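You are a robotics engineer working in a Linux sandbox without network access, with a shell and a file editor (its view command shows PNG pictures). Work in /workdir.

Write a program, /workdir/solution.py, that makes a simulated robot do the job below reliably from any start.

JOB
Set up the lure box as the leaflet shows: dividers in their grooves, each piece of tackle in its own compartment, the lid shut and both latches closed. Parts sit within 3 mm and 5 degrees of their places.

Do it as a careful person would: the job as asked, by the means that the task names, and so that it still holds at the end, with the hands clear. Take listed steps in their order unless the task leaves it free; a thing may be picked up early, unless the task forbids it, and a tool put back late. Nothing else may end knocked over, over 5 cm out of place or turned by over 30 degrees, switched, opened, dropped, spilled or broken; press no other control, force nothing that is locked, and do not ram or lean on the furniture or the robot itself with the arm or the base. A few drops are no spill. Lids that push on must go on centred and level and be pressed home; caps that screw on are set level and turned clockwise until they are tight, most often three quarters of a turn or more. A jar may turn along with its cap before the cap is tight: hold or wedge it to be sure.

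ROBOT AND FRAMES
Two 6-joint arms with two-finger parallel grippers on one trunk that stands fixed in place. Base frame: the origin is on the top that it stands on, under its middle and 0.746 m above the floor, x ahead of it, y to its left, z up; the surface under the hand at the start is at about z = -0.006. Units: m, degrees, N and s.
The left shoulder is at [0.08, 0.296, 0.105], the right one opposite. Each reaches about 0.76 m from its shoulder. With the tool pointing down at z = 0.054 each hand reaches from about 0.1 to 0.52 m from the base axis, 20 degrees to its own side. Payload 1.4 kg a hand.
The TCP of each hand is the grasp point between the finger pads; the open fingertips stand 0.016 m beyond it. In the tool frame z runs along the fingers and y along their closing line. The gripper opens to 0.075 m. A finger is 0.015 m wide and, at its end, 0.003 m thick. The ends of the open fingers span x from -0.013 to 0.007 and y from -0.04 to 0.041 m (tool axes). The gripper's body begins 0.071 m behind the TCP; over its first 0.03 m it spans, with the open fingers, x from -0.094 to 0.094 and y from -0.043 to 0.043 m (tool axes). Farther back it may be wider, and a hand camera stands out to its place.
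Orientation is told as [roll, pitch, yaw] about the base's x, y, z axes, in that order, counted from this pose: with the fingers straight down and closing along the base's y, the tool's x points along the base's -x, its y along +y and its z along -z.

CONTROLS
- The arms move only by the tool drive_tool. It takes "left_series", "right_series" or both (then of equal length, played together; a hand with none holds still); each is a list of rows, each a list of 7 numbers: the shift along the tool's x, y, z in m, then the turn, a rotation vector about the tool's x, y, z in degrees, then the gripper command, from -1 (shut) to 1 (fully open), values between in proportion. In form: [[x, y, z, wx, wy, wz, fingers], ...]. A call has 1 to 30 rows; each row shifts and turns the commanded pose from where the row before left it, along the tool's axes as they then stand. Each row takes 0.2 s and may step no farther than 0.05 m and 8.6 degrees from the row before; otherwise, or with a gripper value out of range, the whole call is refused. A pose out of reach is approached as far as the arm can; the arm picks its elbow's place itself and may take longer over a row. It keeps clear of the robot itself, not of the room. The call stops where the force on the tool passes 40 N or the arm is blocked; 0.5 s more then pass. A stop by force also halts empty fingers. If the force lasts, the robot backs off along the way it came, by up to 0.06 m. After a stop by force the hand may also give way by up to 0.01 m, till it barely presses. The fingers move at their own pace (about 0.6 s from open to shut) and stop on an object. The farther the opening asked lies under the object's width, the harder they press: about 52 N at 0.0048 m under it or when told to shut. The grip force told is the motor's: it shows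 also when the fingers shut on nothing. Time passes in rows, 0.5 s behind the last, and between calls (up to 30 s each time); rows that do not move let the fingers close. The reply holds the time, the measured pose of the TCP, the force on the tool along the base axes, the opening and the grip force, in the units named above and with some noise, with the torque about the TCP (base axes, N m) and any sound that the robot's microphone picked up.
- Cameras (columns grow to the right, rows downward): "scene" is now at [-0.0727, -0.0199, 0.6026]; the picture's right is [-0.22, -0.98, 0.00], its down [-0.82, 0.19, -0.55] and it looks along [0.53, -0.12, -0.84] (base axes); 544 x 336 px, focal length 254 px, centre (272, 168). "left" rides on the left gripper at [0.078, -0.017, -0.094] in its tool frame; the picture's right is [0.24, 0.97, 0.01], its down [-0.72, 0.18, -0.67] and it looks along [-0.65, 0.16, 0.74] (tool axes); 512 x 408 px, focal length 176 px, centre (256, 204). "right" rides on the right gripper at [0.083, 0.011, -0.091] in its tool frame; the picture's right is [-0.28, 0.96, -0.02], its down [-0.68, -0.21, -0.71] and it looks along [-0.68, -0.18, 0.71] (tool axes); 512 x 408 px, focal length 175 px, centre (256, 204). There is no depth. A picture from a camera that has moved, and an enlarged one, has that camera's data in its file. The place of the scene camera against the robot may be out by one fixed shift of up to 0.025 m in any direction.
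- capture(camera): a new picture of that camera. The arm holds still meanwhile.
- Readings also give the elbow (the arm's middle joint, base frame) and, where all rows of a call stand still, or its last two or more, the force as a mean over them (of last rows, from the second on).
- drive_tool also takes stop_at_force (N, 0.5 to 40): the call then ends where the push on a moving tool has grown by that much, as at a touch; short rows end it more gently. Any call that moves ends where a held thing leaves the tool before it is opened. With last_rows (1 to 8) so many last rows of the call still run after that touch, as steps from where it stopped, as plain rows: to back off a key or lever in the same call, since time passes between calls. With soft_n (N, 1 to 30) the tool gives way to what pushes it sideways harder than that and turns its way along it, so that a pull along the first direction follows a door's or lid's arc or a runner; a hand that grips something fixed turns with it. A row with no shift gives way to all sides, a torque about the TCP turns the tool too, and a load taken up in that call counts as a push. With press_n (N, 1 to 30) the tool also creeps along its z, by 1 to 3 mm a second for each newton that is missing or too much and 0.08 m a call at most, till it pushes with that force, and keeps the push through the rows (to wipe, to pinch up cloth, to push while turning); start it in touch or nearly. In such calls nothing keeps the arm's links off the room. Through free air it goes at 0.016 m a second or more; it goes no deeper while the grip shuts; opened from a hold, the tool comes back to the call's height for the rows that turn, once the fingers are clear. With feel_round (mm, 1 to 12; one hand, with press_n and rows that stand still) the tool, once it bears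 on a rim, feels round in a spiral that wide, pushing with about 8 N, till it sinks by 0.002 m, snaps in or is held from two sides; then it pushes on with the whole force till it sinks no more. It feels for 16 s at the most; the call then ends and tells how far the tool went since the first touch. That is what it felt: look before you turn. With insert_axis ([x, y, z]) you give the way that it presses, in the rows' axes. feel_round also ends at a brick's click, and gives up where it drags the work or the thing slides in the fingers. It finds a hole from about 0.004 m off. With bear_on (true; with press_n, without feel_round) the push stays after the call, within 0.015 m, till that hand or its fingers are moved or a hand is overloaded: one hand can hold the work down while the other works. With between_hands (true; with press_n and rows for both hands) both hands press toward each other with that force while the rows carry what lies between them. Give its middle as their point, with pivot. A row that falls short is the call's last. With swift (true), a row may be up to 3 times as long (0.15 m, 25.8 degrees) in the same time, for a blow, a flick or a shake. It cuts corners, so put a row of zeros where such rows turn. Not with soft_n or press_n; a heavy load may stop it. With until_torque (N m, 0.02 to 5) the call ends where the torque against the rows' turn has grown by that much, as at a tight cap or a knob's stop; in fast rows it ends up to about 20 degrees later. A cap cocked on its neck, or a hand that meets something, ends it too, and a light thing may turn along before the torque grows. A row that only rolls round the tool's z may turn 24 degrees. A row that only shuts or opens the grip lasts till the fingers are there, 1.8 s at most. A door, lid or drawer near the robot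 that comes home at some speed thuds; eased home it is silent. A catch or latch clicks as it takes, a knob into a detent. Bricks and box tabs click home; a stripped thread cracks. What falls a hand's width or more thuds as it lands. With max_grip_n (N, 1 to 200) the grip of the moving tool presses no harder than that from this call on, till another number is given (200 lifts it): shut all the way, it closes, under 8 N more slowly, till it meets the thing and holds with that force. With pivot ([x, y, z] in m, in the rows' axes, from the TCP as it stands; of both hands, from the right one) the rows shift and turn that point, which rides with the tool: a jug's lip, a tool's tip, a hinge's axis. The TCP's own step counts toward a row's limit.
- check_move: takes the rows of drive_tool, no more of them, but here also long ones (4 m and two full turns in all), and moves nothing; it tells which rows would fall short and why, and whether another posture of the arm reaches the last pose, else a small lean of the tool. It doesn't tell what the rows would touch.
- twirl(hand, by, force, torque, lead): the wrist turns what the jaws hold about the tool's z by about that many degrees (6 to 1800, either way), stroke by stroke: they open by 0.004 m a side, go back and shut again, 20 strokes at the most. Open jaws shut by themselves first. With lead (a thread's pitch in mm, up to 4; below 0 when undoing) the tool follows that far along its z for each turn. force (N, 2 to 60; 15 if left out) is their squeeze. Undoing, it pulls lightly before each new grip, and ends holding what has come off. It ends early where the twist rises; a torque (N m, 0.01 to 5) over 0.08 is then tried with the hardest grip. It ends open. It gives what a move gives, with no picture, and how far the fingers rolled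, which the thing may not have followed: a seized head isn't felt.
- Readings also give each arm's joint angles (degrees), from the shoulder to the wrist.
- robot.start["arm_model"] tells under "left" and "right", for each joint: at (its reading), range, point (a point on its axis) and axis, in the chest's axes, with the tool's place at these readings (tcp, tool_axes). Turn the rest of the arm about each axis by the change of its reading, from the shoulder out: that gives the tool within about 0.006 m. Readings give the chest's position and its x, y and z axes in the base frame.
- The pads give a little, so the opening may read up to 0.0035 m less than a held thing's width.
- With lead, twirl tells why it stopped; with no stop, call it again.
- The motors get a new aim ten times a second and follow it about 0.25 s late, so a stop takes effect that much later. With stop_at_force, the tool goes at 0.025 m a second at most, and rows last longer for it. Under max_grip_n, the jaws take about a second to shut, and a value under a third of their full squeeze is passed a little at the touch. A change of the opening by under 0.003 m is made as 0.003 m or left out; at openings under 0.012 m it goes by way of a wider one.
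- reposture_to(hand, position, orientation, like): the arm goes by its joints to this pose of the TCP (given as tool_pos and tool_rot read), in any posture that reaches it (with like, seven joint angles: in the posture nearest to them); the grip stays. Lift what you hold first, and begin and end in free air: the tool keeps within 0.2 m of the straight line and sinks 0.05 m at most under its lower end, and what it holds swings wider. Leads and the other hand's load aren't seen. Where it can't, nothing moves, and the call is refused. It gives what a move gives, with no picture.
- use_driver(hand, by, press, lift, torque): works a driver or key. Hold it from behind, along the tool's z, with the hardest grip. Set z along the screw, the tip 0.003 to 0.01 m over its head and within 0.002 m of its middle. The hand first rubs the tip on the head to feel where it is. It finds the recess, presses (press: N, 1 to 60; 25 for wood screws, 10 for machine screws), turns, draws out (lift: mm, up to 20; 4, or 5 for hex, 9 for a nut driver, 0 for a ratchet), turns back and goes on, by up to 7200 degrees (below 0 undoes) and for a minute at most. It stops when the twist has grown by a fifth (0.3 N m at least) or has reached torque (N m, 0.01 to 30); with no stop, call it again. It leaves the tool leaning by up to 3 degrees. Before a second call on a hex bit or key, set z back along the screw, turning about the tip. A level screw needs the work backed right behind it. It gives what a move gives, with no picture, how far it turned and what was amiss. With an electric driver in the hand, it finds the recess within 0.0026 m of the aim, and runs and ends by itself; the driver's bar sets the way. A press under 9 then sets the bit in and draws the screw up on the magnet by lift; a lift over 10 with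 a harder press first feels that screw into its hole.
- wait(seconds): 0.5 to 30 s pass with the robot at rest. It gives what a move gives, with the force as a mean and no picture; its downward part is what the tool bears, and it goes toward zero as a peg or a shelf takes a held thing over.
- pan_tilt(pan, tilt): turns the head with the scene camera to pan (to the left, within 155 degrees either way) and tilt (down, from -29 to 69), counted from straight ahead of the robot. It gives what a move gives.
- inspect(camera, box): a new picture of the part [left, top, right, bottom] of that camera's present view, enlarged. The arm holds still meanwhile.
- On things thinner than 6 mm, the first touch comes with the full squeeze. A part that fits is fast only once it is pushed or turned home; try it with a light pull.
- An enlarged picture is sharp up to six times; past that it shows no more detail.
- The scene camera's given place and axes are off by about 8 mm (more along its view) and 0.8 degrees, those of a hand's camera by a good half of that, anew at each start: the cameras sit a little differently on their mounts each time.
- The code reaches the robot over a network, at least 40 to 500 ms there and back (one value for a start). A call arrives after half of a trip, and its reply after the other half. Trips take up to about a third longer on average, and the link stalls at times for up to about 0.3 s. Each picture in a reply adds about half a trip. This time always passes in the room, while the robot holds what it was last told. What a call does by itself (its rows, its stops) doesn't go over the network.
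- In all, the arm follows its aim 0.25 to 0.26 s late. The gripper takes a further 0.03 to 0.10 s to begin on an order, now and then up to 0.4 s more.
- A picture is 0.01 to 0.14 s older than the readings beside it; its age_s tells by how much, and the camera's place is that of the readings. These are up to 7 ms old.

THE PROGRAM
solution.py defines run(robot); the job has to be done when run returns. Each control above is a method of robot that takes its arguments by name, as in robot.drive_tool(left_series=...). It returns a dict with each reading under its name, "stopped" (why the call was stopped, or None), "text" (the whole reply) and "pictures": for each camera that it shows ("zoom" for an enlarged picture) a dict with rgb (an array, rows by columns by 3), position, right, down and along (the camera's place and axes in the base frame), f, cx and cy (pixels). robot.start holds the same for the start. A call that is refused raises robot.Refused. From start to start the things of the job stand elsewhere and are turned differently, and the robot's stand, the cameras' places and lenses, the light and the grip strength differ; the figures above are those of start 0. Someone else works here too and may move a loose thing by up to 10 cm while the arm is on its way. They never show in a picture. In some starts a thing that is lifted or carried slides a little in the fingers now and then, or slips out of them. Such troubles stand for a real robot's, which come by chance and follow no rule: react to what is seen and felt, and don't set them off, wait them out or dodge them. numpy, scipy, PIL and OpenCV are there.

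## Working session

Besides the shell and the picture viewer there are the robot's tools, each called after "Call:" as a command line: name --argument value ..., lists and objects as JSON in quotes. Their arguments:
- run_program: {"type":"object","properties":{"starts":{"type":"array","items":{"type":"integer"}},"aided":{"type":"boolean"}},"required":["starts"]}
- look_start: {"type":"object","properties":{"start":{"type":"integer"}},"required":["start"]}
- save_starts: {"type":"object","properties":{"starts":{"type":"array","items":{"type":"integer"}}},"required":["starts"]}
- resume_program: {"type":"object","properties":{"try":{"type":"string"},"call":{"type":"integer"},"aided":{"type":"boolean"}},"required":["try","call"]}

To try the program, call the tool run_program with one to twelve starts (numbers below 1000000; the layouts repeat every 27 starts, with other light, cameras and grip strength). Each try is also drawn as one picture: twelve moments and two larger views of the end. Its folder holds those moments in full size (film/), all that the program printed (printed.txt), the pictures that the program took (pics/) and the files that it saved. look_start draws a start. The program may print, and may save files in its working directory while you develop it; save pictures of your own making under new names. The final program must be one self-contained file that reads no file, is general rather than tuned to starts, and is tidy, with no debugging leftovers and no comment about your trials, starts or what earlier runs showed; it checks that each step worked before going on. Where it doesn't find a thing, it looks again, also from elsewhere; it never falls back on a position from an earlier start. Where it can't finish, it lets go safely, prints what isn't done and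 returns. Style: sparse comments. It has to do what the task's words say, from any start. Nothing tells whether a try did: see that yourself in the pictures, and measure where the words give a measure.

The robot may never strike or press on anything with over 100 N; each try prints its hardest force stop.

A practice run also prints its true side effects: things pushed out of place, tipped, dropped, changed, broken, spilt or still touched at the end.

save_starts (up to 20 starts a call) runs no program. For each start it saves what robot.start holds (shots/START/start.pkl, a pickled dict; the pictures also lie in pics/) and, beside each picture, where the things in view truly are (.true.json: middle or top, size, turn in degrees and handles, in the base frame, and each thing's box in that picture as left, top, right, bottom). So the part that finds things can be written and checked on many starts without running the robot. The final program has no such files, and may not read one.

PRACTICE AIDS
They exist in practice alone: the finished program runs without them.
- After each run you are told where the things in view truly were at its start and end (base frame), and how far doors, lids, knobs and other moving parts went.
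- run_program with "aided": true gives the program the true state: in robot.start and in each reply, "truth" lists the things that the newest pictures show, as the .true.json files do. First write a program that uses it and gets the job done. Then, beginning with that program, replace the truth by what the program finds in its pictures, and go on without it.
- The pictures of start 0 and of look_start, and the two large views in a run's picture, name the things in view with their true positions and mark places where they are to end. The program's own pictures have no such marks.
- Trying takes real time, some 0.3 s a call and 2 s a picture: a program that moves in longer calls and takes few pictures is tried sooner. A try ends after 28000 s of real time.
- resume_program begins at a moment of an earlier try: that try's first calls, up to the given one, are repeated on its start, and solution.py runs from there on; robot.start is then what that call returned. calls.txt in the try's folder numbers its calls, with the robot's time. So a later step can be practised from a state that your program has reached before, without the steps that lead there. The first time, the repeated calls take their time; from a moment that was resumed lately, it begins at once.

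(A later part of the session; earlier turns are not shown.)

Call:
run_program --starts '[543,544,545,546,547,548,549,550,551,552]'

```text
start 543: the program ran to its end; ended at 1020 s after 662 calls; force stops 0; side effects: none; picture: runs/071_start543/film.png
truly, at the start (base frame, m): lure box middle [0.283, -0.231, 0.018], turned -51.0 degrees; divider middle [0.448, -0.416, 0.021], turned -81.0 degrees; divider middle [0.453, -0.449, 0.021], turned -81.0 degrees; divider middle [0.458, -0.483, 0.021], turned -81.0 degrees; divider middle [0.464, -0.516, 0.021], turned -81.0 degrees; divider middle [0.469, -0.55, 0.021], turned -81.0 degrees; divider middle [0.474, -0.584, 0.021], turned -81.0 degrees; round bobber middle [0.392, -0.639, 0.012], turned -142.0 degrees; split shot tub middle [0.552, -0.3, 0.009], turned -69.0 degrees; round bobber middle [0.341, -0.504, 0.012], turned 103.0 degrees; swivel tub middle [0.536, -0.37, 0.009], turned -95.0 degrees; leader spool middle [0.205, -0.414, 0.004], turned -63.0 degrees; small crankbait middle [0.207, 0.116, 0.004], turned 14.0 degrees; small crankbait middle [-0.014, -0.222, 0.004], turned 146.0 degrees; small crankbait middle [0.097, -0.08, 0.004], turned -163.0 degrees; right lure box latch middle [0.25, -0.354, 0.023], turned to 70.0 degrees (shut 0.0, open 70.0)
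truly, at the end (base frame, m): lure box middle [0.313, -0.216, 0.018], turned -38.0 degrees; divider middle [0.22, -0.193, 0.019], turned -38.0 degrees; divider middle [0.255, -0.22, 0.019], turned -38.0 degrees; divider middle [0.325, -0.274, 0.019], turned -38.0 degrees; divider middle [0.29, -0.247, 0.019], turned -38.0 degrees; divider middle [0.306, -0.154, 0.019], turned -38.0 degrees; divider middle [0.376, -0.208, 0.019], turned -38.0 degrees; round bobber middle [0.203, -0.18, 0.016], turned 1.0 degrees; split shot tub middle [0.238, -0.206, 0.013], turned -107.0 degrees; round bobber middle [0.272, -0.234, 0.016], turned -114.0 degrees; swivel tub middle [0.307, -0.26, 0.013], turned -133.0 degrees; leader spool middle [0.36, -0.302, 0.008], turned -26.0 degrees; small crankbait middle [0.271, -0.128, 0.008], turned -38.0 degrees; small crankbait middle [0.34, -0.182, 0.008], turned -38.0 degrees; small crankbait middle [0.41, -0.238, 0.008], turned -39.0 degrees
truly, parts that move: right lure box latch turns from 0 (shut) to 70 (open) degrees: 70 at the start, -0 to 70 on the way, -0 at the end; left lure box latch turns from 0 (shut) to 70 (open) degrees: 70 at the start, -0 to 70 on the way, -0 at the end; lure box lid turns from 0 (shut) to 130 (open) degrees: 130 at the start, 94.2 to 130 on the way, 94.2 at the end

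start 544: the program ran to its end; ended at 1168 s after 680 calls; force stops 0; side effects: none; picture: runs/071_start544/film.png
truly, at the start (base frame, m): lure box middle [0.394, 0.042, 0.022], turned -28.0 degrees; divider middle [0.358, -0.245, 0.025], turned -54.0 degrees; divider middle [0.378, -0.272, 0.025], turned -54.0 degrees; divider middle [0.398, -0.3, 0.025], turned -54.0 degrees; divider middle [0.418, -0.327, 0.025], turned -54.0 degrees; divider middle [0.438, -0.355, 0.025], turned -54.0 degrees; divider middle [0.457, -0.382, 0.025], turned -54.0 degrees; round bobber middle [0.319, -0.346, 0.016], turned -24.0 degrees; split shot tub middle [0.136, -0.227, 0.013], turned -180.0 degrees; round bobber middle [0.496, -0.254, 0.016], turned -150.0 degrees; swivel tub middle [0.215, -0.042, 0.013], turned 88.0 degrees; leader spool middle [0.257, -0.131, 0.008], turned 5.0 degrees; small crankbait middle [0.137, -0.14, 0.008], turned -5.0 degrees; small crankbait middle [0.085, -0.041, 0.008], turned 26.0 degrees; small crankbait middle [0.159, 0.196, 0.008], turned -54.0 degrees; divider block middle [0.407, -0.313, 0.008], turned -54.0 degrees
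truly, at the end (base frame, m): lure box middle [0.395, 0.043, 0.022], turned -28.0 degrees; divider middle [0.416, -0.011, 0.023], turned -28.0 degrees; divider middle [0.455, 0.062, 0.023], turned -28.0 degrees; divider middle [0.299, 0.05, 0.023], turned -28.0 degrees; divider middle [0.377, 0.009, 0.023], turned -28.0 degrees; divider middle [0.377, 0.104, 0.023], turned -28.0 degrees; divider middle [0.338, 0.029, 0.023], turned -28.0 degrees; round bobber middle [0.278, 0.06, 0.02], turned 129.0 degrees; split shot tub middle [0.318, 0.039, 0.017], turned -163.0 degrees; round bobber middle [0.358, 0.019, 0.02], turned -178.0 degrees; swivel tub middle [0.395, -0.001, 0.017], turned 60.0 degrees; leader spool middle [0.456, -0.032, 0.012], turned 68.0 degrees; small crankbait middle [0.338, 0.122, 0.012], turned -29.0 degrees; small crankbait middle [0.415, 0.081, 0.012], turned -29.0 degrees; small crankbait middle [0.493, 0.039, 0.012], turned -29.0 degrees; lure box lid middle [0.396, 0.044, 0.046], turned to -0.0 degrees (shut 0.0, open 130.0)
truly, parts that move: lure box lid turns from 0 (shut) to 130 (open) degrees: 130 at the start, -0 to 130 on the way, -0 at the end; right lure box latch turns from 0 (shut) to 70 (open) degrees: 70 at the start, -0 to 70 on the way, -0 at the end; left lure box latch turns from 0 (shut) to 70 (open) degrees: 70 at the start, -0 to 70 on the way, -0 at the end

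start 545: the program ran to its end; ended at 2281 s after 999 calls; force stops 0; side effects: none; picture: runs/071_start545/film.png
truly, at the start (base frame, m): lure box middle [0.278, 0.109, 0.017], turned 99.0 degrees; divider middle [0.441, -0.135, 0.02], turned -4.0 degrees; divider middle [0.475, -0.137, 0.02], turned -4.0 degrees; divider middle [0.509, -0.14, 0.02], turned -4.0 degrees; divider middle [0.542, -0.142, 0.02], turned -4.0 degrees; divider middle [0.576, -0.145, 0.02], turned -4.0 degrees; divider middle [0.61, -0.148, 0.02], turned -4.0 degrees; round bobber middle [0.717, -0.149, 0.011], turned -128.0 degrees; split shot tub middle [0.428, -0.041, 0.008], turned 84.0 degrees; round bobber middle [0.219, -0.198, 0.011], turned 117.0 degrees; swivel tub middle [0.117, -0.18, 0.008], turned -101.0 degrees; leader spool middle [0.37, -0.236, 0.003], turned 12.0 degrees; small crankbait middle [0.006, 0.134, 0.003], turned -82.0 degrees; small crankbait middle [0.293, -0.129, 0.003], turned -16.0 degrees; small crankbait middle [0.105, -0.105, 0.003], turned 99.0 degrees; right lure box latch middle [0.368, 0.199, 0.023], turned to 70.0 degrees (shut 0.0, open 70.0)
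truly, at the end (base frame, m): lure box middle [0.245, 0.108, 0.017], turned 101.0 degrees; divider middle [0.301, 0.029, 0.018], turned -79.0 degrees; divider middle [0.292, 0.072, 0.018], turned -79.0 degrees; divider middle [0.283, 0.116, 0.018], turned -79.0 degrees; divider middle [0.21, 0.056, 0.018], turned -79.0 degrees; divider middle [0.274, 0.159, 0.018], turned 101.0 degrees; divider middle [0.193, 0.142, 0.018], turned -79.0 degrees; round bobber middle [0.303, 0.006, 0.015], turned -10.0 degrees; split shot tub middle [0.296, 0.051, 0.012], turned -100.0 degrees; round bobber middle [0.288, 0.094, 0.015], turned 114.0 degrees; swivel tub middle [0.278, 0.136, 0.012], turned -60.0 degrees; leader spool middle [0.266, 0.204, 0.007], turned 84.0 degrees; small crankbait middle [0.221, 0.015, 0.007], turned 101.0 degrees; small crankbait middle [0.204, 0.102, 0.007], turned 101.0 degrees; small crankbait middle [0.185, 0.188, 0.007], turned 101.0 degrees; right lure box latch middle [0.314, 0.198, 0.034], turned to -0.0 degrees (shut 0.0, open 70.0)
truly, parts that move: right lure box latch turns from 0 (shut) to 70 (open) degrees: 70 at the start, -0 to 70 on the way, -0 at the end; lure box lid turns from 0 (shut) to 130 (open) degrees: 130 at the start, 76.1 to 130 on the way, 76.1 at the end; left lure box latch turns from 0 (shut) to 70 (open) degrees: 70 at the start, -0 to 70 on the way, -0 at the end

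start 546: the program ran to its end; ended at 1008 s after 632 calls; force stops 0; side effects: none; picture: runs/071_start546/film.png
truly, at the start (base frame, m): lure box middle [0.347, -0.108, 0.015], turned -54.0 degrees; divider middle [0.31, -0.347, 0.018], turned -42.0 degrees; divider middle [0.342, -0.362, 0.018], turned -43.0 degrees; divider middle [0.369, -0.384, 0.018], turned -42.0 degrees; divider middle [0.386, -0.415, 0.018], turned -42.0 degrees; divider middle [0.412, -0.438, 0.018], turned -42.0 degrees; divider middle [0.437, -0.461, 0.018], turned -42.0 degrees; round bobber middle [0.542, -0.447, 0.009], turned -143.0 degrees; split shot tub middle [0.268, -0.313, 0.006], turned -9.0 degrees; round bobber middle [0.491, -0.284, 0.009], turned -109.0 degrees; swivel tub middle [0.584, -0.21, 0.006], turned -110.0 degrees; leader spool middle [0.203, -0.239, 0.001], turned -19.0 degrees; small crankbait middle [0.181, -0.008, 0.001], turned -124.0 degrees; small crankbait middle [0.11, 0.08, 0.001], turned -49.0 degrees; small crankbait middle [0.161, 0.169, 0.001], turned 133.0 degrees; right lure box latch middle [0.307, -0.228, 0.02], turned to 70.0 degrees (shut 0.0, open 70.0)
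truly, at the end (base frame, m): lure box middle [0.349, -0.107, 0.015], turned -55.0 degrees; divider middle [0.36, -0.045, 0.016], turned -55.0 degrees; divider middle [0.343, -0.165, 0.016], turned -55.0 degrees; divider middle [0.266, -0.057, 0.016], turned -55.0 degrees; divider middle [0.411, -0.117, 0.016], turned -55.0 degrees; divider middle [0.317, -0.129, 0.016], turned -55.0 degrees; divider middle [0.292, -0.093, 0.016], turned -55.0 degrees; round bobber middle [0.253, -0.039, 0.013], turned -17.0 degrees; split shot tub middle [0.278, -0.076, 0.01], turned -63.0 degrees; round bobber middle [0.304, -0.112, 0.013], turned -163.0 degrees; swivel tub middle [0.329, -0.147, 0.01], turned -179.0 degrees; leader spool middle [0.369, -0.2, 0.005], turned -58.0 degrees; small crankbait middle [0.335, -0.01, 0.005], turned -55.0 degrees; small crankbait middle [0.385, -0.082, 0.005], turned -55.0 degrees; small crankbait middle [0.435, -0.154, 0.005], turned -56.0 degrees
truly, parts that move: right lure box latch turns from 0 (shut) to 70 (open) degrees: 70 at the start, -0 to 70 on the way, -0 at the end; lure box lid turns from 0 (shut) to 130 (open) degrees: 130 at the start, 73.5 to 130 on the way, 73.5 at the end; left lure box latch turns from 0 (shut) to 70 (open) degrees: 70 at the start, -0 to 70 on the way, -0 at the end

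start 547: the program ran to its end; ended at 1301 s after 767 calls; force stops 0; side effects: none; picture: runs/071_start547/film.png
truly, at the start (base frame, m): lure box middle [0.346, -0.062, 0.018], turned -42.0 degrees; divider middle [0.43, -0.313, 0.021], turned -39.0 degrees; divider middle [0.456, -0.334, 0.021], turned -39.0 degrees; divider middle [0.483, -0.356, 0.021], turned -39.0 degrees; divider middle [0.509, -0.377, 0.021], turned -39.0 degrees; divider middle [0.536, -0.399, 0.021], turned -39.0 degrees; divider middle [0.562, -0.42, 0.021], turned -39.0 degrees; round bobber middle [0.495, -0.186, 0.012], turned -95.0 degrees; split shot tub middle [0.304, -0.251, 0.009], turned -120.0 degrees; round bobber middle [0.625, -0.296, 0.012], turned -123.0 degrees; swivel tub middle [0.611, -0.167, 0.009], turned -134.0 degrees; leader spool middle [0.03, -0.158, 0.004], turned 153.0 degrees; small crankbait middle [0.199, -0.117, 0.004], turned 140.0 degrees; small crankbait middle [0.155, 0.089, 0.004], turned -100.0 degrees; small crankbait middle [0.343, 0.179, 0.004], turned 163.0 degrees; right lure box latch middle [0.333, -0.188, 0.023], turned to 70.0 degrees (shut 0.0, open 70.0)
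truly, at the end (base frame, m): lure box middle [0.347, -0.06, 0.018], turned -42.0 degrees; divider middle [0.321, -0.089, 0.019], turned -42.0 degrees; divider middle [0.288, -0.06, 0.019], turned -42.0 degrees; divider middle [0.256, -0.03, 0.019], turned -42.0 degrees; divider middle [0.354, -0.118, 0.019], turned -42.0 degrees; divider middle [0.344, 0.003, 0.019], turned -42.0 degrees; divider middle [0.409, -0.056, 0.019], turned -42.0 degrees; round bobber middle [0.239, -0.015, 0.016], turned 43.0 degrees; split shot tub middle [0.271, -0.046, 0.013], turned -162.0 degrees; round bobber middle [0.304, -0.076, 0.016], turned 15.0 degrees; swivel tub middle [0.338, -0.103, 0.013], turned 169.0 degrees; leader spool middle [0.388, -0.148, 0.008], turned 127.0 degrees; small crankbait middle [0.311, 0.03, 0.008], turned -42.0 degrees; small crankbait middle [0.376, -0.027, 0.008], turned -42.0 degrees; small crankbait middle [0.442, -0.087, 0.008], turned -43.0 degrees
truly, parts that move: right lure box latch turns from 0 (shut) to 70 (open) degrees: 70 at the start, -0 to 70 on the way, -0 at the end; lure box lid turns from 0 (shut) to 130 (open) degrees: 130 at the start, 83.7 to 130 on the way, 83.7 at the end; left lure box latch turns from 0 (shut) to 70 (open) degrees: 70 at the start, -0 to 70 on the way, -0 at the end

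start 548: the program ran to its end; ended at 1357 s after 802 calls; force stops 0; side effects: none; picture: runs/071_start548/film.png
truly, at the start (base frame, m): lure box middle [0.335, -0.082, 0.02], turned 50.0 degrees; divider middle [0.426, -0.294, 0.023], turned -37.0 degrees; divider middle [0.453, -0.315, 0.023], turned -37.0 degrees; divider middle [0.481, -0.335, 0.023], turned -37.0 degrees; divider middle [0.508, -0.355, 0.023], turned -37.0 degrees; divider middle [0.535, -0.376, 0.023], turned -37.0 degrees; divider middle [0.562, -0.396, 0.023], turned -37.0 degrees; round bobber middle [0.291, -0.284, 0.015], turned 21.0 degrees; split shot tub middle [0.498, -0.17, 0.012], turned -163.0 degrees; round bobber middle [0.417, -0.436, 0.015], turned 143.0 degrees; swivel tub middle [0.149, 0.003, 0.012], turned 104.0 degrees; leader spool middle [0.646, -0.326, 0.007], turned -34.0 degrees; small crankbait middle [0.215, 0.026, 0.007], turned -38.0 degrees; small crankbait middle [0.223, 0.18, 0.007], turned -156.0 degrees; small crankbait middle [0.167, -0.294, 0.007], turned 41.0 degrees; left lure box latch middle [0.364, -0.206, 0.026], turned to 70.0 degrees (shut 0.0, open 70.0)
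truly, at the end (base frame, m): lure box middle [0.34, -0.078, 0.02], turned 50.0 degrees; divider middle [0.341, -0.137, 0.021], turned 50.0 degrees; divider middle [0.313, -0.171, 0.021], turned 50.0 degrees; divider middle [0.369, -0.103, 0.021], turned 50.0 degrees; divider middle [0.398, -0.069, 0.021], turned 50.0 degrees; divider middle [0.277, -0.083, 0.021], turned 50.0 degrees; divider middle [0.334, -0.015, 0.021], turned 50.0 degrees; round bobber middle [0.297, -0.188, 0.019], turned 70.0 degrees; split shot tub middle [0.326, -0.154, 0.016], turned -113.0 degrees; round bobber middle [0.355, -0.12, 0.019], turned -168.0 degrees; swivel tub middle [0.384, -0.087, 0.016], turned 108.0 degrees; leader spool middle [0.427, -0.036, 0.011], turned -29.0 degrees; small crankbait middle [0.25, -0.117, 0.011], turned 50.0 degrees; small crankbait middle [0.307, -0.049, 0.011], turned 50.0 degrees; small crankbait middle [0.365, 0.017, 0.011], turned 50.0 degrees
truly, parts that move: left lure box latch turns from 0 (shut) to 70 (open) degrees: 70 at the start, -0 to 70 on the way, -0 at the end; lure box lid turns from 0 (shut) to 130 (open) degrees: 130 at the start, 89.1 to 130 on the way, 89.1 at the end; right lure box latch turns from 0 (shut) to 70 (open) degrees: 70 at the start, -0 to 70 on the way, -0 at the end

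start 549: the program ran to its end; ended at 1728 s after 989 calls; force stops 0; side effects: none; picture: runs/071_start549/film.png
truly, at the start (base frame, m): lure box middle [0.311, -0.098, 0.016], turned -50.0 degrees; divider middle [0.492, -0.238, 0.019], turned -40.0 degrees; divider middle [0.518, -0.259, 0.019], turned -40.0 degrees; divider middle [0.531, -0.293, 0.019], turned -40.0 degrees; divider middle [0.57, -0.303, 0.019], turned -40.0 degrees; divider middle [0.596, -0.325, 0.019], turned -40.0 degrees; divider middle [0.622, -0.347, 0.019], turned -40.0 degrees; round bobber middle [0.428, -0.007, 0.01], turned 4.0 degrees; split shot tub middle [0.437, -0.375, 0.007], turned 59.0 degrees; round bobber middle [0.629, -0.214, 0.01], turned -62.0 degrees; swivel tub middle [0.328, -0.34, 0.007], turned 132.0 degrees; leader spool middle [0.19, 0.146, 0.002], turned -86.0 degrees; small crankbait middle [0.043, -0.134, 0.002], turned -10.0 degrees; small crankbait middle [0.199, -0.171, 0.002], turned 152.0 degrees; small crankbait middle [0.031, 0.138, 0.002], turned -93.0 degrees; lure box lid middle [0.423, -0.004, 0.104], turned to 130.0 degrees (shut 0.0, open 130.0)
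truly, at the end (base frame, m): lure box middle [0.307, -0.071, 0.016], turned -50.0 degrees; divider middle [0.221, -0.028, 0.017], turned -50.0 degrees; divider middle [0.25, -0.061, 0.017], turned -50.0 degrees; divider middle [0.278, -0.095, 0.017], turned -50.0 degrees; divider middle [0.306, -0.129, 0.017], turned -50.0 degrees; divider middle [0.314, -0.007, 0.017], turned -50.0 degrees; divider middle [0.37, -0.075, 0.017], turned -50.0 degrees; round bobber middle [0.207, -0.011, 0.014], turned -152.0 degrees; split shot tub middle [0.237, -0.044, 0.011], turned -170.0 degrees; round bobber middle [0.263, -0.077, 0.014], turned 54.0 degrees; swivel tub middle [0.291, -0.111, 0.011], turned 83.0 degrees; leader spool middle [0.336, -0.162, 0.006], turned -91.0 degrees; small crankbait middle [0.286, 0.024, 0.006], turned -51.0 degrees; small crankbait middle [0.34, -0.044, 0.006], turned -50.0 degrees; small crankbait middle [0.397, -0.111, 0.006], turned -48.0 degrees
truly, parts that move: lure box lid turns from 0 (shut) to 130 (open) degrees: 130 at the start, 17.3 to 130 on the way, 17.3 at the end; right lure box latch turns from 0 (shut) to 70 (open) degrees: 70 at the start, -0 to 70 on the way, -0 at the end; left lure box latch turns from 0 (shut) to 70 (open) degrees: 70 at the start, -0 to 70 on the way, -0 at the end

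start 550: the program ran to its end; ended at 1468 s after 680 calls; force stops 0; side effects: none; picture: runs/071_start550/film.png
truly, at the start (base frame, m): lure box middle [0.332, -0.058, 0.018], turned -45.0 degrees; divider middle [0.398, -0.317, 0.021], turned -8.0 degrees; divider middle [0.431, -0.322, 0.021], turned -8.0 degrees; divider middle [0.465, -0.327, 0.021], turned -8.0 degrees; divider middle [0.499, -0.332, 0.021], turned -8.0 degrees; divider middle [0.532, -0.336, 0.021], turned -8.0 degrees; divider middle [0.566, -0.341, 0.021], turned -8.0 degrees; split shot tub middle [0.499, -0.202, 0.01], turned -178.0 degrees; round bobber middle [0.652, -0.364, 0.013], turned 139.0 degrees; swivel tub middle [0.296, -0.335, 0.01], turned -121.0 degrees; leader spool middle [0.174, -0.187, 0.005], turned 37.0 degrees; small crankbait middle [0.038, -0.096, 0.005], turned 31.0 degrees; small crankbait middle [0.216, 0.207, 0.005], turned 123.0 degrees; small crankbait middle [0.18, 0.101, 0.005], turned 47.0 degrees; divider block middle [0.481, -0.329, 0.005], turned -8.0 degrees; right lure box latch middle [0.313, -0.184, 0.024], turned to 70.0 degrees (shut 0.0, open 70.0)
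truly, at the end (base frame, m): lure box middle [0.331, -0.059, 0.018], turned -45.0 degrees; divider middle [0.273, -0.055, 0.019], turned 135.0 degrees; divider middle [0.336, -0.117, 0.019], turned -45.0 degrees; divider middle [0.242, -0.024, 0.019], turned -45.0 degrees; divider middle [0.304, -0.086, 0.019], turned 135.0 degrees; divider middle [0.332, 0.004, 0.019], turned -45.0 degrees; divider middle [0.394, -0.058, 0.019], turned -45.0 degrees; round bobber middle [0.225, -0.007, 0.017], turned 2.0 degrees; split shot tub middle [0.256, -0.039, 0.014], turned 136.0 degrees; round bobber middle [0.288, -0.071, 0.017], turned -101.0 degrees; swivel tub middle [0.32, -0.101, 0.014], turned -167.0 degrees; leader spool middle [0.368, -0.148, 0.009], turned 81.0 degrees; small crankbait middle [0.299, 0.034, 0.009], turned -45.0 degrees; small crankbait middle [0.362, -0.029, 0.009], turned -45.0 degrees; small crankbait middle [0.425, -0.09, 0.009], turned -45.0 degrees; lure box lid middle [0.435, 0.046, 0.107], turned to 130.0 degrees (shut 0.0, open 130.0)
truly, parts that move: right lure box latch turns from 0 (shut) to 70 (open) degrees: 70 at the start, 70 to 70 on the way, 70 at the end; lure box lid turns from 0 (shut) to 130 (open) degrees: 130 at the start, 130 to 130 on the way, 130 at the end; left lure box latch turns from 0 (shut) to 70 (open) degrees: 70 at the start, 70 to 70 on the way, 70 at the end
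Could not set the red bobber straight: the red bobber is out of reach.
Not done: set the red bobber straight; set the split shot tub straight; shut the lid; close the left latch; close the right latch.

start 551: the program ran to its end; ended at 1338 s after 838 calls; force stops 0; side effects: none; picture: runs/071_start551/film.png
truly, at the start (base frame, m): lure box middle [0.436, -0.202, 0.022], turned -4.0 degrees; divider middle [0.316, -0.39, 0.025], turned -133.0 degrees; divider middle [0.293, -0.415, 0.025], turned -133.0 degrees; divider middle [0.27, -0.44, 0.025], turned -133.0 degrees; divider middle [0.246, -0.464, 0.025], turned -133.0 degrees; divider middle [0.223, -0.489, 0.025], turned -133.0 degrees; divider middle [0.2, -0.514, 0.025], turned -133.0 degrees; round bobber middle [0.192, -0.647, 0.016], turned -99.0 degrees; split shot tub middle [0.129, -0.4, 0.013], turned 152.0 degrees; round bobber middle [0.195, -0.082, 0.016], turned 99.0 degrees; swivel tub middle [0.339, -0.47, 0.013], turned -171.0 degrees; leader spool middle [0.427, -0.427, 0.008], turned 111.0 degrees; small crankbait middle [0.39, -0.025, 0.008], turned 112.0 degrees; small crankbait middle [0.318, 0.001, 0.008], turned -76.0 degrees; small crankbait middle [0.278, 0.074, 0.008], turned -115.0 degrees; lead weight middle [0.388, 0.344, 0.011], turned -108.0 degrees
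truly, at the end (base frame, m): lure box middle [0.444, -0.203, 0.022], turned -5.0 degrees; divider middle [0.485, -0.245, 0.023], turned 175.0 degrees; divider middle [0.397, -0.237, 0.023], turned -5.0 degrees; divider middle [0.404, -0.154, 0.023], turned 175.0 degrees; divider middle [0.441, -0.241, 0.023], turned -5.0 degrees; divider middle [0.353, -0.234, 0.023], turned -5.0 degrees; divider middle [0.491, -0.161, 0.023], turned 175.0 degrees; split shot tub middle [0.375, -0.235, 0.017], turned 88.0 degrees; swivel tub middle [0.463, -0.243, 0.017], turned -177.0 degrees; leader spool middle [0.53, -0.249, 0.012], turned 16.0 degrees; small crankbait middle [0.36, -0.153, 0.012], turned -6.0 degrees; small crankbait middle [0.447, -0.16, 0.012], turned -6.0 degrees; small crankbait middle [0.536, -0.168, 0.012], turned -7.0 degrees; diving lip middle [0.316, 0.233, 0.017], turned -93.0 degrees; slotted block middle [0.359, 0.274, 0.008], turned -70.0 degrees; lead weight middle [0.388, 0.344, 0.011], turned -108.0 degrees
truly, parts that move: left lure box latch turns from 0 (shut) to 70 (open) degrees: 70 at the start, -0 to 70 on the way, -0 at the end; right lure box latch turns from 0 (shut) to 70 (open) degrees: 70 at the start, -0 to 70 on the way, -0 at the end; lure box lid turns from 0 (shut) to 130 (open) degrees: 130 at the start, 98.6 to 130 on the way, 98.6 at the end

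start 552: the program ran to its end; ended at 1284 s after 800 calls; force stops 0; side effects: none; picture: runs/071_start552/film.png
truly, at the start (base frame, m): lure box middle [0.278, 0.016, 0.017], turned -15.0 degrees; divider middle [0.434, -0.163, 0.02], turned 5.0 degrees; divider middle [0.467, -0.16, 0.02], turned 5.0 degrees; divider middle [0.501, -0.157, 0.02], turned 5.0 degrees; divider middle [0.535, -0.154, 0.02], turned 5.0 degrees; divider middle [0.569, -0.151, 0.02], turned 5.0 degrees; divider middle [0.603, -0.148, 0.02], turned 5.0 degrees; round bobber middle [0.502, -0.324, 0.011], turned 70.0 degrees; split shot tub middle [0.458, -0.297, 0.008], turned 46.0 degrees; round bobber middle [0.72, -0.185, 0.011], turned -35.0 degrees; swivel tub middle [0.141, 0.171, 0.008], turned 91.0 degrees; leader spool middle [0.344, -0.204, 0.003], turned -130.0 degrees; small crankbait middle [0.279, -0.199, 0.003], turned -121.0 degrees; small crankbait middle [-0.024, 0.106, 0.003], turned 157.0 degrees; small crankbait middle [0.102, -0.14, 0.003], turned 11.0 degrees; lure box lid middle [0.315, 0.158, 0.106], turned to 130.0 degrees (shut 0.0, open 130.0)
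truly, at the end (base frame, m): lure box middle [0.278, 0.018, 0.017], turned -15.0 degrees; divider middle [0.225, -0.009, 0.018], turned -15.0 degrees; divider middle [0.183, 0.003, 0.018], turned -15.0 degrees; divider middle [0.268, -0.019, 0.018], turned 165.0 degrees; divider middle [0.31, -0.031, 0.018], turned -15.0 degrees; divider middle [0.247, 0.073, 0.018], turned -15.0 degrees; divider middle [0.332, 0.05, 0.018], turned -15.0 degrees; round bobber middle [0.161, 0.008, 0.015], turned -110.0 degrees; split shot tub middle [0.205, -0.002, 0.012], turned 32.0 degrees; round bobber middle [0.248, -0.013, 0.015], turned 159.0 degrees; swivel tub middle [0.29, -0.025, 0.012], turned 1.0 degrees; leader spool middle [0.355, -0.043, 0.007], turned -55.0 degrees; small crankbait middle [0.204, 0.081, 0.007], turned -15.0 degrees; small crankbait middle [0.289, 0.059, 0.007], turned -16.0 degrees; small crankbait middle [0.374, 0.037, 0.007], turned -15.0 degrees; lure box lid middle [0.278, 0.02, 0.042], turned to -0.0 degrees (shut 0.0, open 130.0)
truly, parts that move: lure box lid turns from 0 (shut) to 130 (open) degrees: 130 at the start, -0 to 130 on the way, -0 at the end; left lure box latch turns from 0 (shut) to 70 (open) degrees: 70 at the start, -0 to 70 on the way, -0 at the end; right lure box latch turns from 0 (shut) to 70 (open) degrees: 70 at the start, -0 to 70 on the way, -0 at the end
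```

View /workdir/runs/071_start550/film.png

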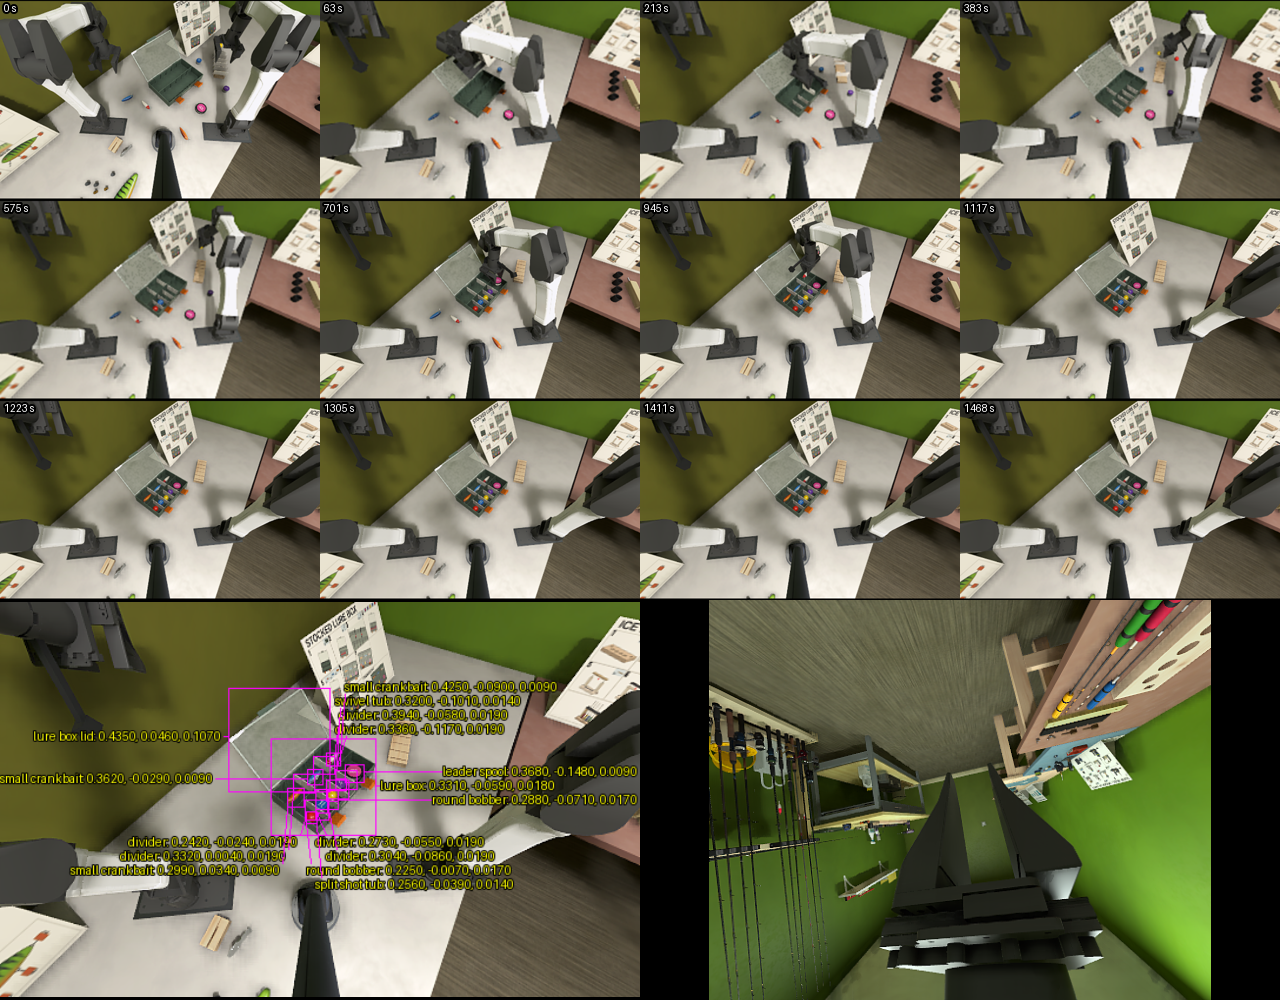

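```bash
cd /workdir && cp solution.py dev/final_071.py && ls runs/071_start550 runs/071_start550/film && ls runs/071_start550/pics | tail -60 && tail -130 runs/071_start550/calls.txt | cut -c1-150; cat dev/mk.sh dev/fin.sh
```

```text
runs/071_start550:
calls.txt
film
film.png
pics
printed.txt
solution.py

runs/071_start550/film:
00_0s.png
01_63s.png
02_213s.png
03_383s.png
04_575s.png
05_701s.png
06_945s.png
07_1117s.png
08_1223s.png
09_1305s.png
10_1411s.png
11_1468s.png
688_scene.json
688_scene.png
689_zoom.json
689_zoom.png
690_zoom.json
690_zoom.png
691_zoom.json
691_zoom.png
692_zoom.json
692_zoom.png
694_scene.json
694_scene.png
695_zoom.json
695_zoom.png
696_zoom.json
696_zoom.png
697_zoom.json
697_zoom.png
698_zoom.json
698_zoom.png
700_scene.json
700_scene.png
701_zoom.json
701_zoom.png
702_zoom.json
702_zoom.png
703_zoom.json
703_zoom.png
704_zoom.json
704_zoom.png
706_scene.json
706_scene.png
707_zoom.json
707_zoom.png
708_zoom.json
708_zoom.png
709_zoom.json
709_zoom.png
710_zoom.json
710_zoom.png
712_scene.json
712_scene.png
713_zoom.json
713_zoom.png
714_zoom.json
714_zoom.png
715_zoom.json
715_zoom.png
716_zoom.json
716_zoom.png
718_scene.json
718_scene.png
719_zoom.json
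719_zoom.png
720_zoom.json
720_zoom.png
721_zoom.json
721_zoom.png
722_zoom.json
722_zoom.png
551 971.8 s drive_tool
552 972.0 s capture
553 972.6 s inspect
554 982.2 s drive_tool
555 984.3 s drive_tool
556 984.6 s capture
557 985.2 s inspect
558 985.6 s inspect
559 986.1 s inspect
560 986.5 s inspect
561 986.9 s inspect
562 987.4 s inspect
563 987.8 s inspect
564 990.9 s inspect
565 991.4 s inspect
566 992.0 s inspect
567 992.4 s inspect
568 992.9 s inspect
569 993.8 s inspect
570 994.7 s inspect
571 1003.8 s drive_tool
572 1005.9 s drive_tool
573 1007.2 s pan_tilt
574 1007.4 s capture
575 1007.7 s inspect
576 1008.0 s inspect
577 1008.4 s inspect
578 1008.8 s inspect
579 1037.9 s pan_tilt
580 1038.1 s capture
581 1038.4 s inspect
582 1038.8 s inspect
583 1039.2 s inspect
584 1039.5 s inspect
585 1063.7 s pan_tilt
586 1063.9 s capture
587 1064.2 s inspect
588 1064.6 s inspect
589 1064.9 s inspect
590 1065.3 s inspect
591 1092.5 s pan_tilt
592 1092.7 s capture
593 1093.1 s inspect
594 1093.4 s inspect
595 1093.7 s inspect
596 1094.1 s inspect
597 1116.7 s pan_tilt
598 1117.0 s capture
599 1117.4 s inspect
600 1117.7 s inspect
601 1118.0 s inspect
602 1118.4 s inspect
603 1144.7 s pan_tilt
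604 1145.0 s capture
605 1145.3 s inspect
606 1145.6 s inspect
607 1146.0 s inspect
608 1146.3 s inspect
609 1169.3 s pan_tilt
610 1169.6 s capture
611 1169.9 s inspect
612 1170.2 s inspect
613 1170.6 s inspect
614 1171.0 s inspect
615 1197.7 s pan_tilt
616 1197.9 s capture
617 1198.3 s inspect
618 1198.7 s inspect
619 1199.1 s inspect
620 1199.4 s inspect
621 1223.2 s pan_tilt
622 1223.4 s capture
623 1223.7 s inspect
624 1224.1 s inspect
625 1224.5 s inspect
626 1224.8 s inspect
627 1252.1 s pan_tilt
628 1252.3 s capture
629 1252.8 s inspect
630 1253.1 s inspect
631 1253.4 s inspect
632 1253.8 s inspect
633 1276.4 s pan_tilt
634 1276.6 s capture
635 1276.9 s inspect
636 1277.3 s inspect
637 1277.6 s inspect
638 1278.0 s inspect
639 1304.7 s pan_tilt
640 1305.0 s capture
641 1305.3 s inspect
642 1305.7 s inspect
643 1306.0 s inspect
644 1306.4 s inspect
645 1328.9 s pan_tilt
646 1329.1 s capture
647 1329.5 s inspect
648 1329.8 s inspect
649 1330.4 s inspect
650 1330.8 s inspect
651 1357.2 s pan_tilt
652 1357.4 s capture
653 1357.8 s inspect
654 1358.1 s inspect
655 1358.4 s inspect
656 1358.8 s inspect
657 1381.8 s pan_tilt
658 1382.0 s capture
659 1382.3 s inspect
660 1382.6 s inspect
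661 1382.9 s inspect
662 1383.3 s inspect
663 1411.2 s pan_tilt
664 1411.4 s capture
665 1411.8 s inspect
666 1412.3 s inspect
667 1412.6 s inspect
668 1413.0 s inspect
669 1437.3 s pan_tilt
670 1437.5 s capture
671 1437.8 s inspect
672 1438.2 s inspect
673 1438.5 s inspect
674 1438.9 s inspect
675 1466.2 s pan_tilt
676 1466.4 s capture
677 1466.8 s inspect
678 1467.3 s inspect
679 1467.6 s inspect
680 1467.9 s inspect
#!/bin/sh
cd /workdir; cat dev/p[0-9]_*.py dev/dbg.py dev/logwrap.py dev/$1.py > solution.py; python3 -m pyflakes solution.py 2>/dev/null; python3 -c "import solution"
#!/bin/sh
# fin.sh RUN: the last look at each part
for d in /workdir/runs/$1_*; do echo "${d##*start} $(sed -n '/== check the filled/,$p' $d/out.txt | grep ' seat \|rolled\|keeled' | python3 -c "
import sys,re
o=[]
for l in sys.stdin:
    m=re.search(r'seat (.*) (\S+) \[(.*)\]',l)
    if m:
        v=[float(x) for x in m[3].split()]
        if 'divider' not in m[1] or max(map(abs,v))>1.5: o.append('%s %.2f:%.1f/%.0f'%(''.join(w[0] for w in m[1].split()),float(m[2]),(v[0]**2+v[1]**2)**.5,max(map(abs,v[3:]))))
    else: o.append(l.split()[2][:1].upper())
print(' '.join(o).replace(' 0.',' .'))")"; done
```

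```bash
cd /workdir && ls dev/final_071.py && ls runs/071_start550/pics | grep -v json | awk -F_ '$1>585 && $1<625' | tr '\n' ' '; sed -n 535,558p runs/071_start550/calls.txt; cat dev/r10.py; sed -n 1,80p dev/logwrap.py
```

```text
dev/final_071.py
593_right.png 594_zoom.png 597_right.png 598_zoom.png 599_zoom.png 600_zoom.png 601_zoom.png 602_zoom.png 603_zoom.png 604_zoom.png 605_zoom.png 606_zoom.png 607_zoom.png 608_zoom.png 609_zoom.png 610_zoom.png 611_zoom.png 616_scene.png 617_zoom.png 618_zoom.png 619_zoom.png 620_zoom.png 622_scene.png 623_zoom.png 624_zoom.png 535 943.8 s capture
536 944.4 s inspect
537 944.7 s capture
538 945.0 s inspect
539 945.4 s inspect
540 954.3 s drive_tool
541 955.6 s drive_tool
542 956.8 s drive_tool
543 957.9 s drive_tool
544 961.1 s drive_tool
545 963.1 s drive_tool
546 964.8 s drive_tool
547 966.0 s drive_tool
548 967.2 s drive_tool
549 968.3 s drive_tool
550 969.3 s drive_tool
551 971.8 s drive_tool
552 972.0 s capture
553 972.6 s inspect
554 982.2 s drive_tool
555 984.3 s drive_tool
556 984.6 s capture
557 985.2 s inspect
558 985.6 s inspect


JOB, plain_run = [], run


def run(robot):
    import time; t0=time.time()
    robot = Logged(robot) if type(robot).__name__!='Replay' else robot
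    try:
        plain_run(robot); job=JOB[0]
        job.rig.close_up(job.face(job.scene.B[:3,3]),job.box_outline())
    except Exception as e:
        if type(e).__name__=='End': raise
        import traceback; log(traceback.format_exc()); print(traceback.format_exc()[-400:])
    print('END',round(time.time()-t0),round(time.process_time()),__import__('resource').getrusage(0).ru_maxrss//1000)


class Logged:
    def __init__(self, robot):
        import pickle
        self._r, self.start, self.Refused, self.n = robot, robot.start, robot.Refused, 0
        self._f = open('log.pkl', 'wb'); self._p = pickle; self.seen_truth = {}; self.t = 0
        self._put('start', {}, robot.start)
        out = open('out.txt', 'w')
        LOG[:] = [lambda text: (out.write('%d %.0f %s\n' % (self.n, self.t, text)), out.flush())]

    def _put(self, name, kw, r):
        d = dict(r); self.last_text = r.get('text', '')
        self.t = d.get('time_s', self.t)
        if d.get('truth') and d.get('pictures'):
            self.seen_truth['now'] = (d['truth'] if name == 'capture' and self.moved else d['truth'] + self.seen_truth.get('now', []))
            self.moved = False
            for t in d['truth']:
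                if t['name'] == 'lure box': self.seen_truth['box'] = t
        if name == 'drive_tool': self.moved = True
        if d.get('heard'): log('HEARD', d['heard'])
        if d.get('stopped'): log('STOPPED', d['stopped'])
        d['pictures'] = {k: {a: b for a, b in v.items() if a != 'rgb'} for k, v in r.get('pictures', {}).items()}
        self._p.dump((self.n, name, kw, d), self._f); self._f.flush()

    def note(self, name, **kw):
        self._p.dump((self.n, 'note:' + name, kw, {}), self._f); self._f.flush()

    def __getattr__(self, name):
        def call(**kw):
            self.n += 1
            r = getattr(self._r, name)(**kw)
            self._put(name, kw, r)
            return r
        return call
```

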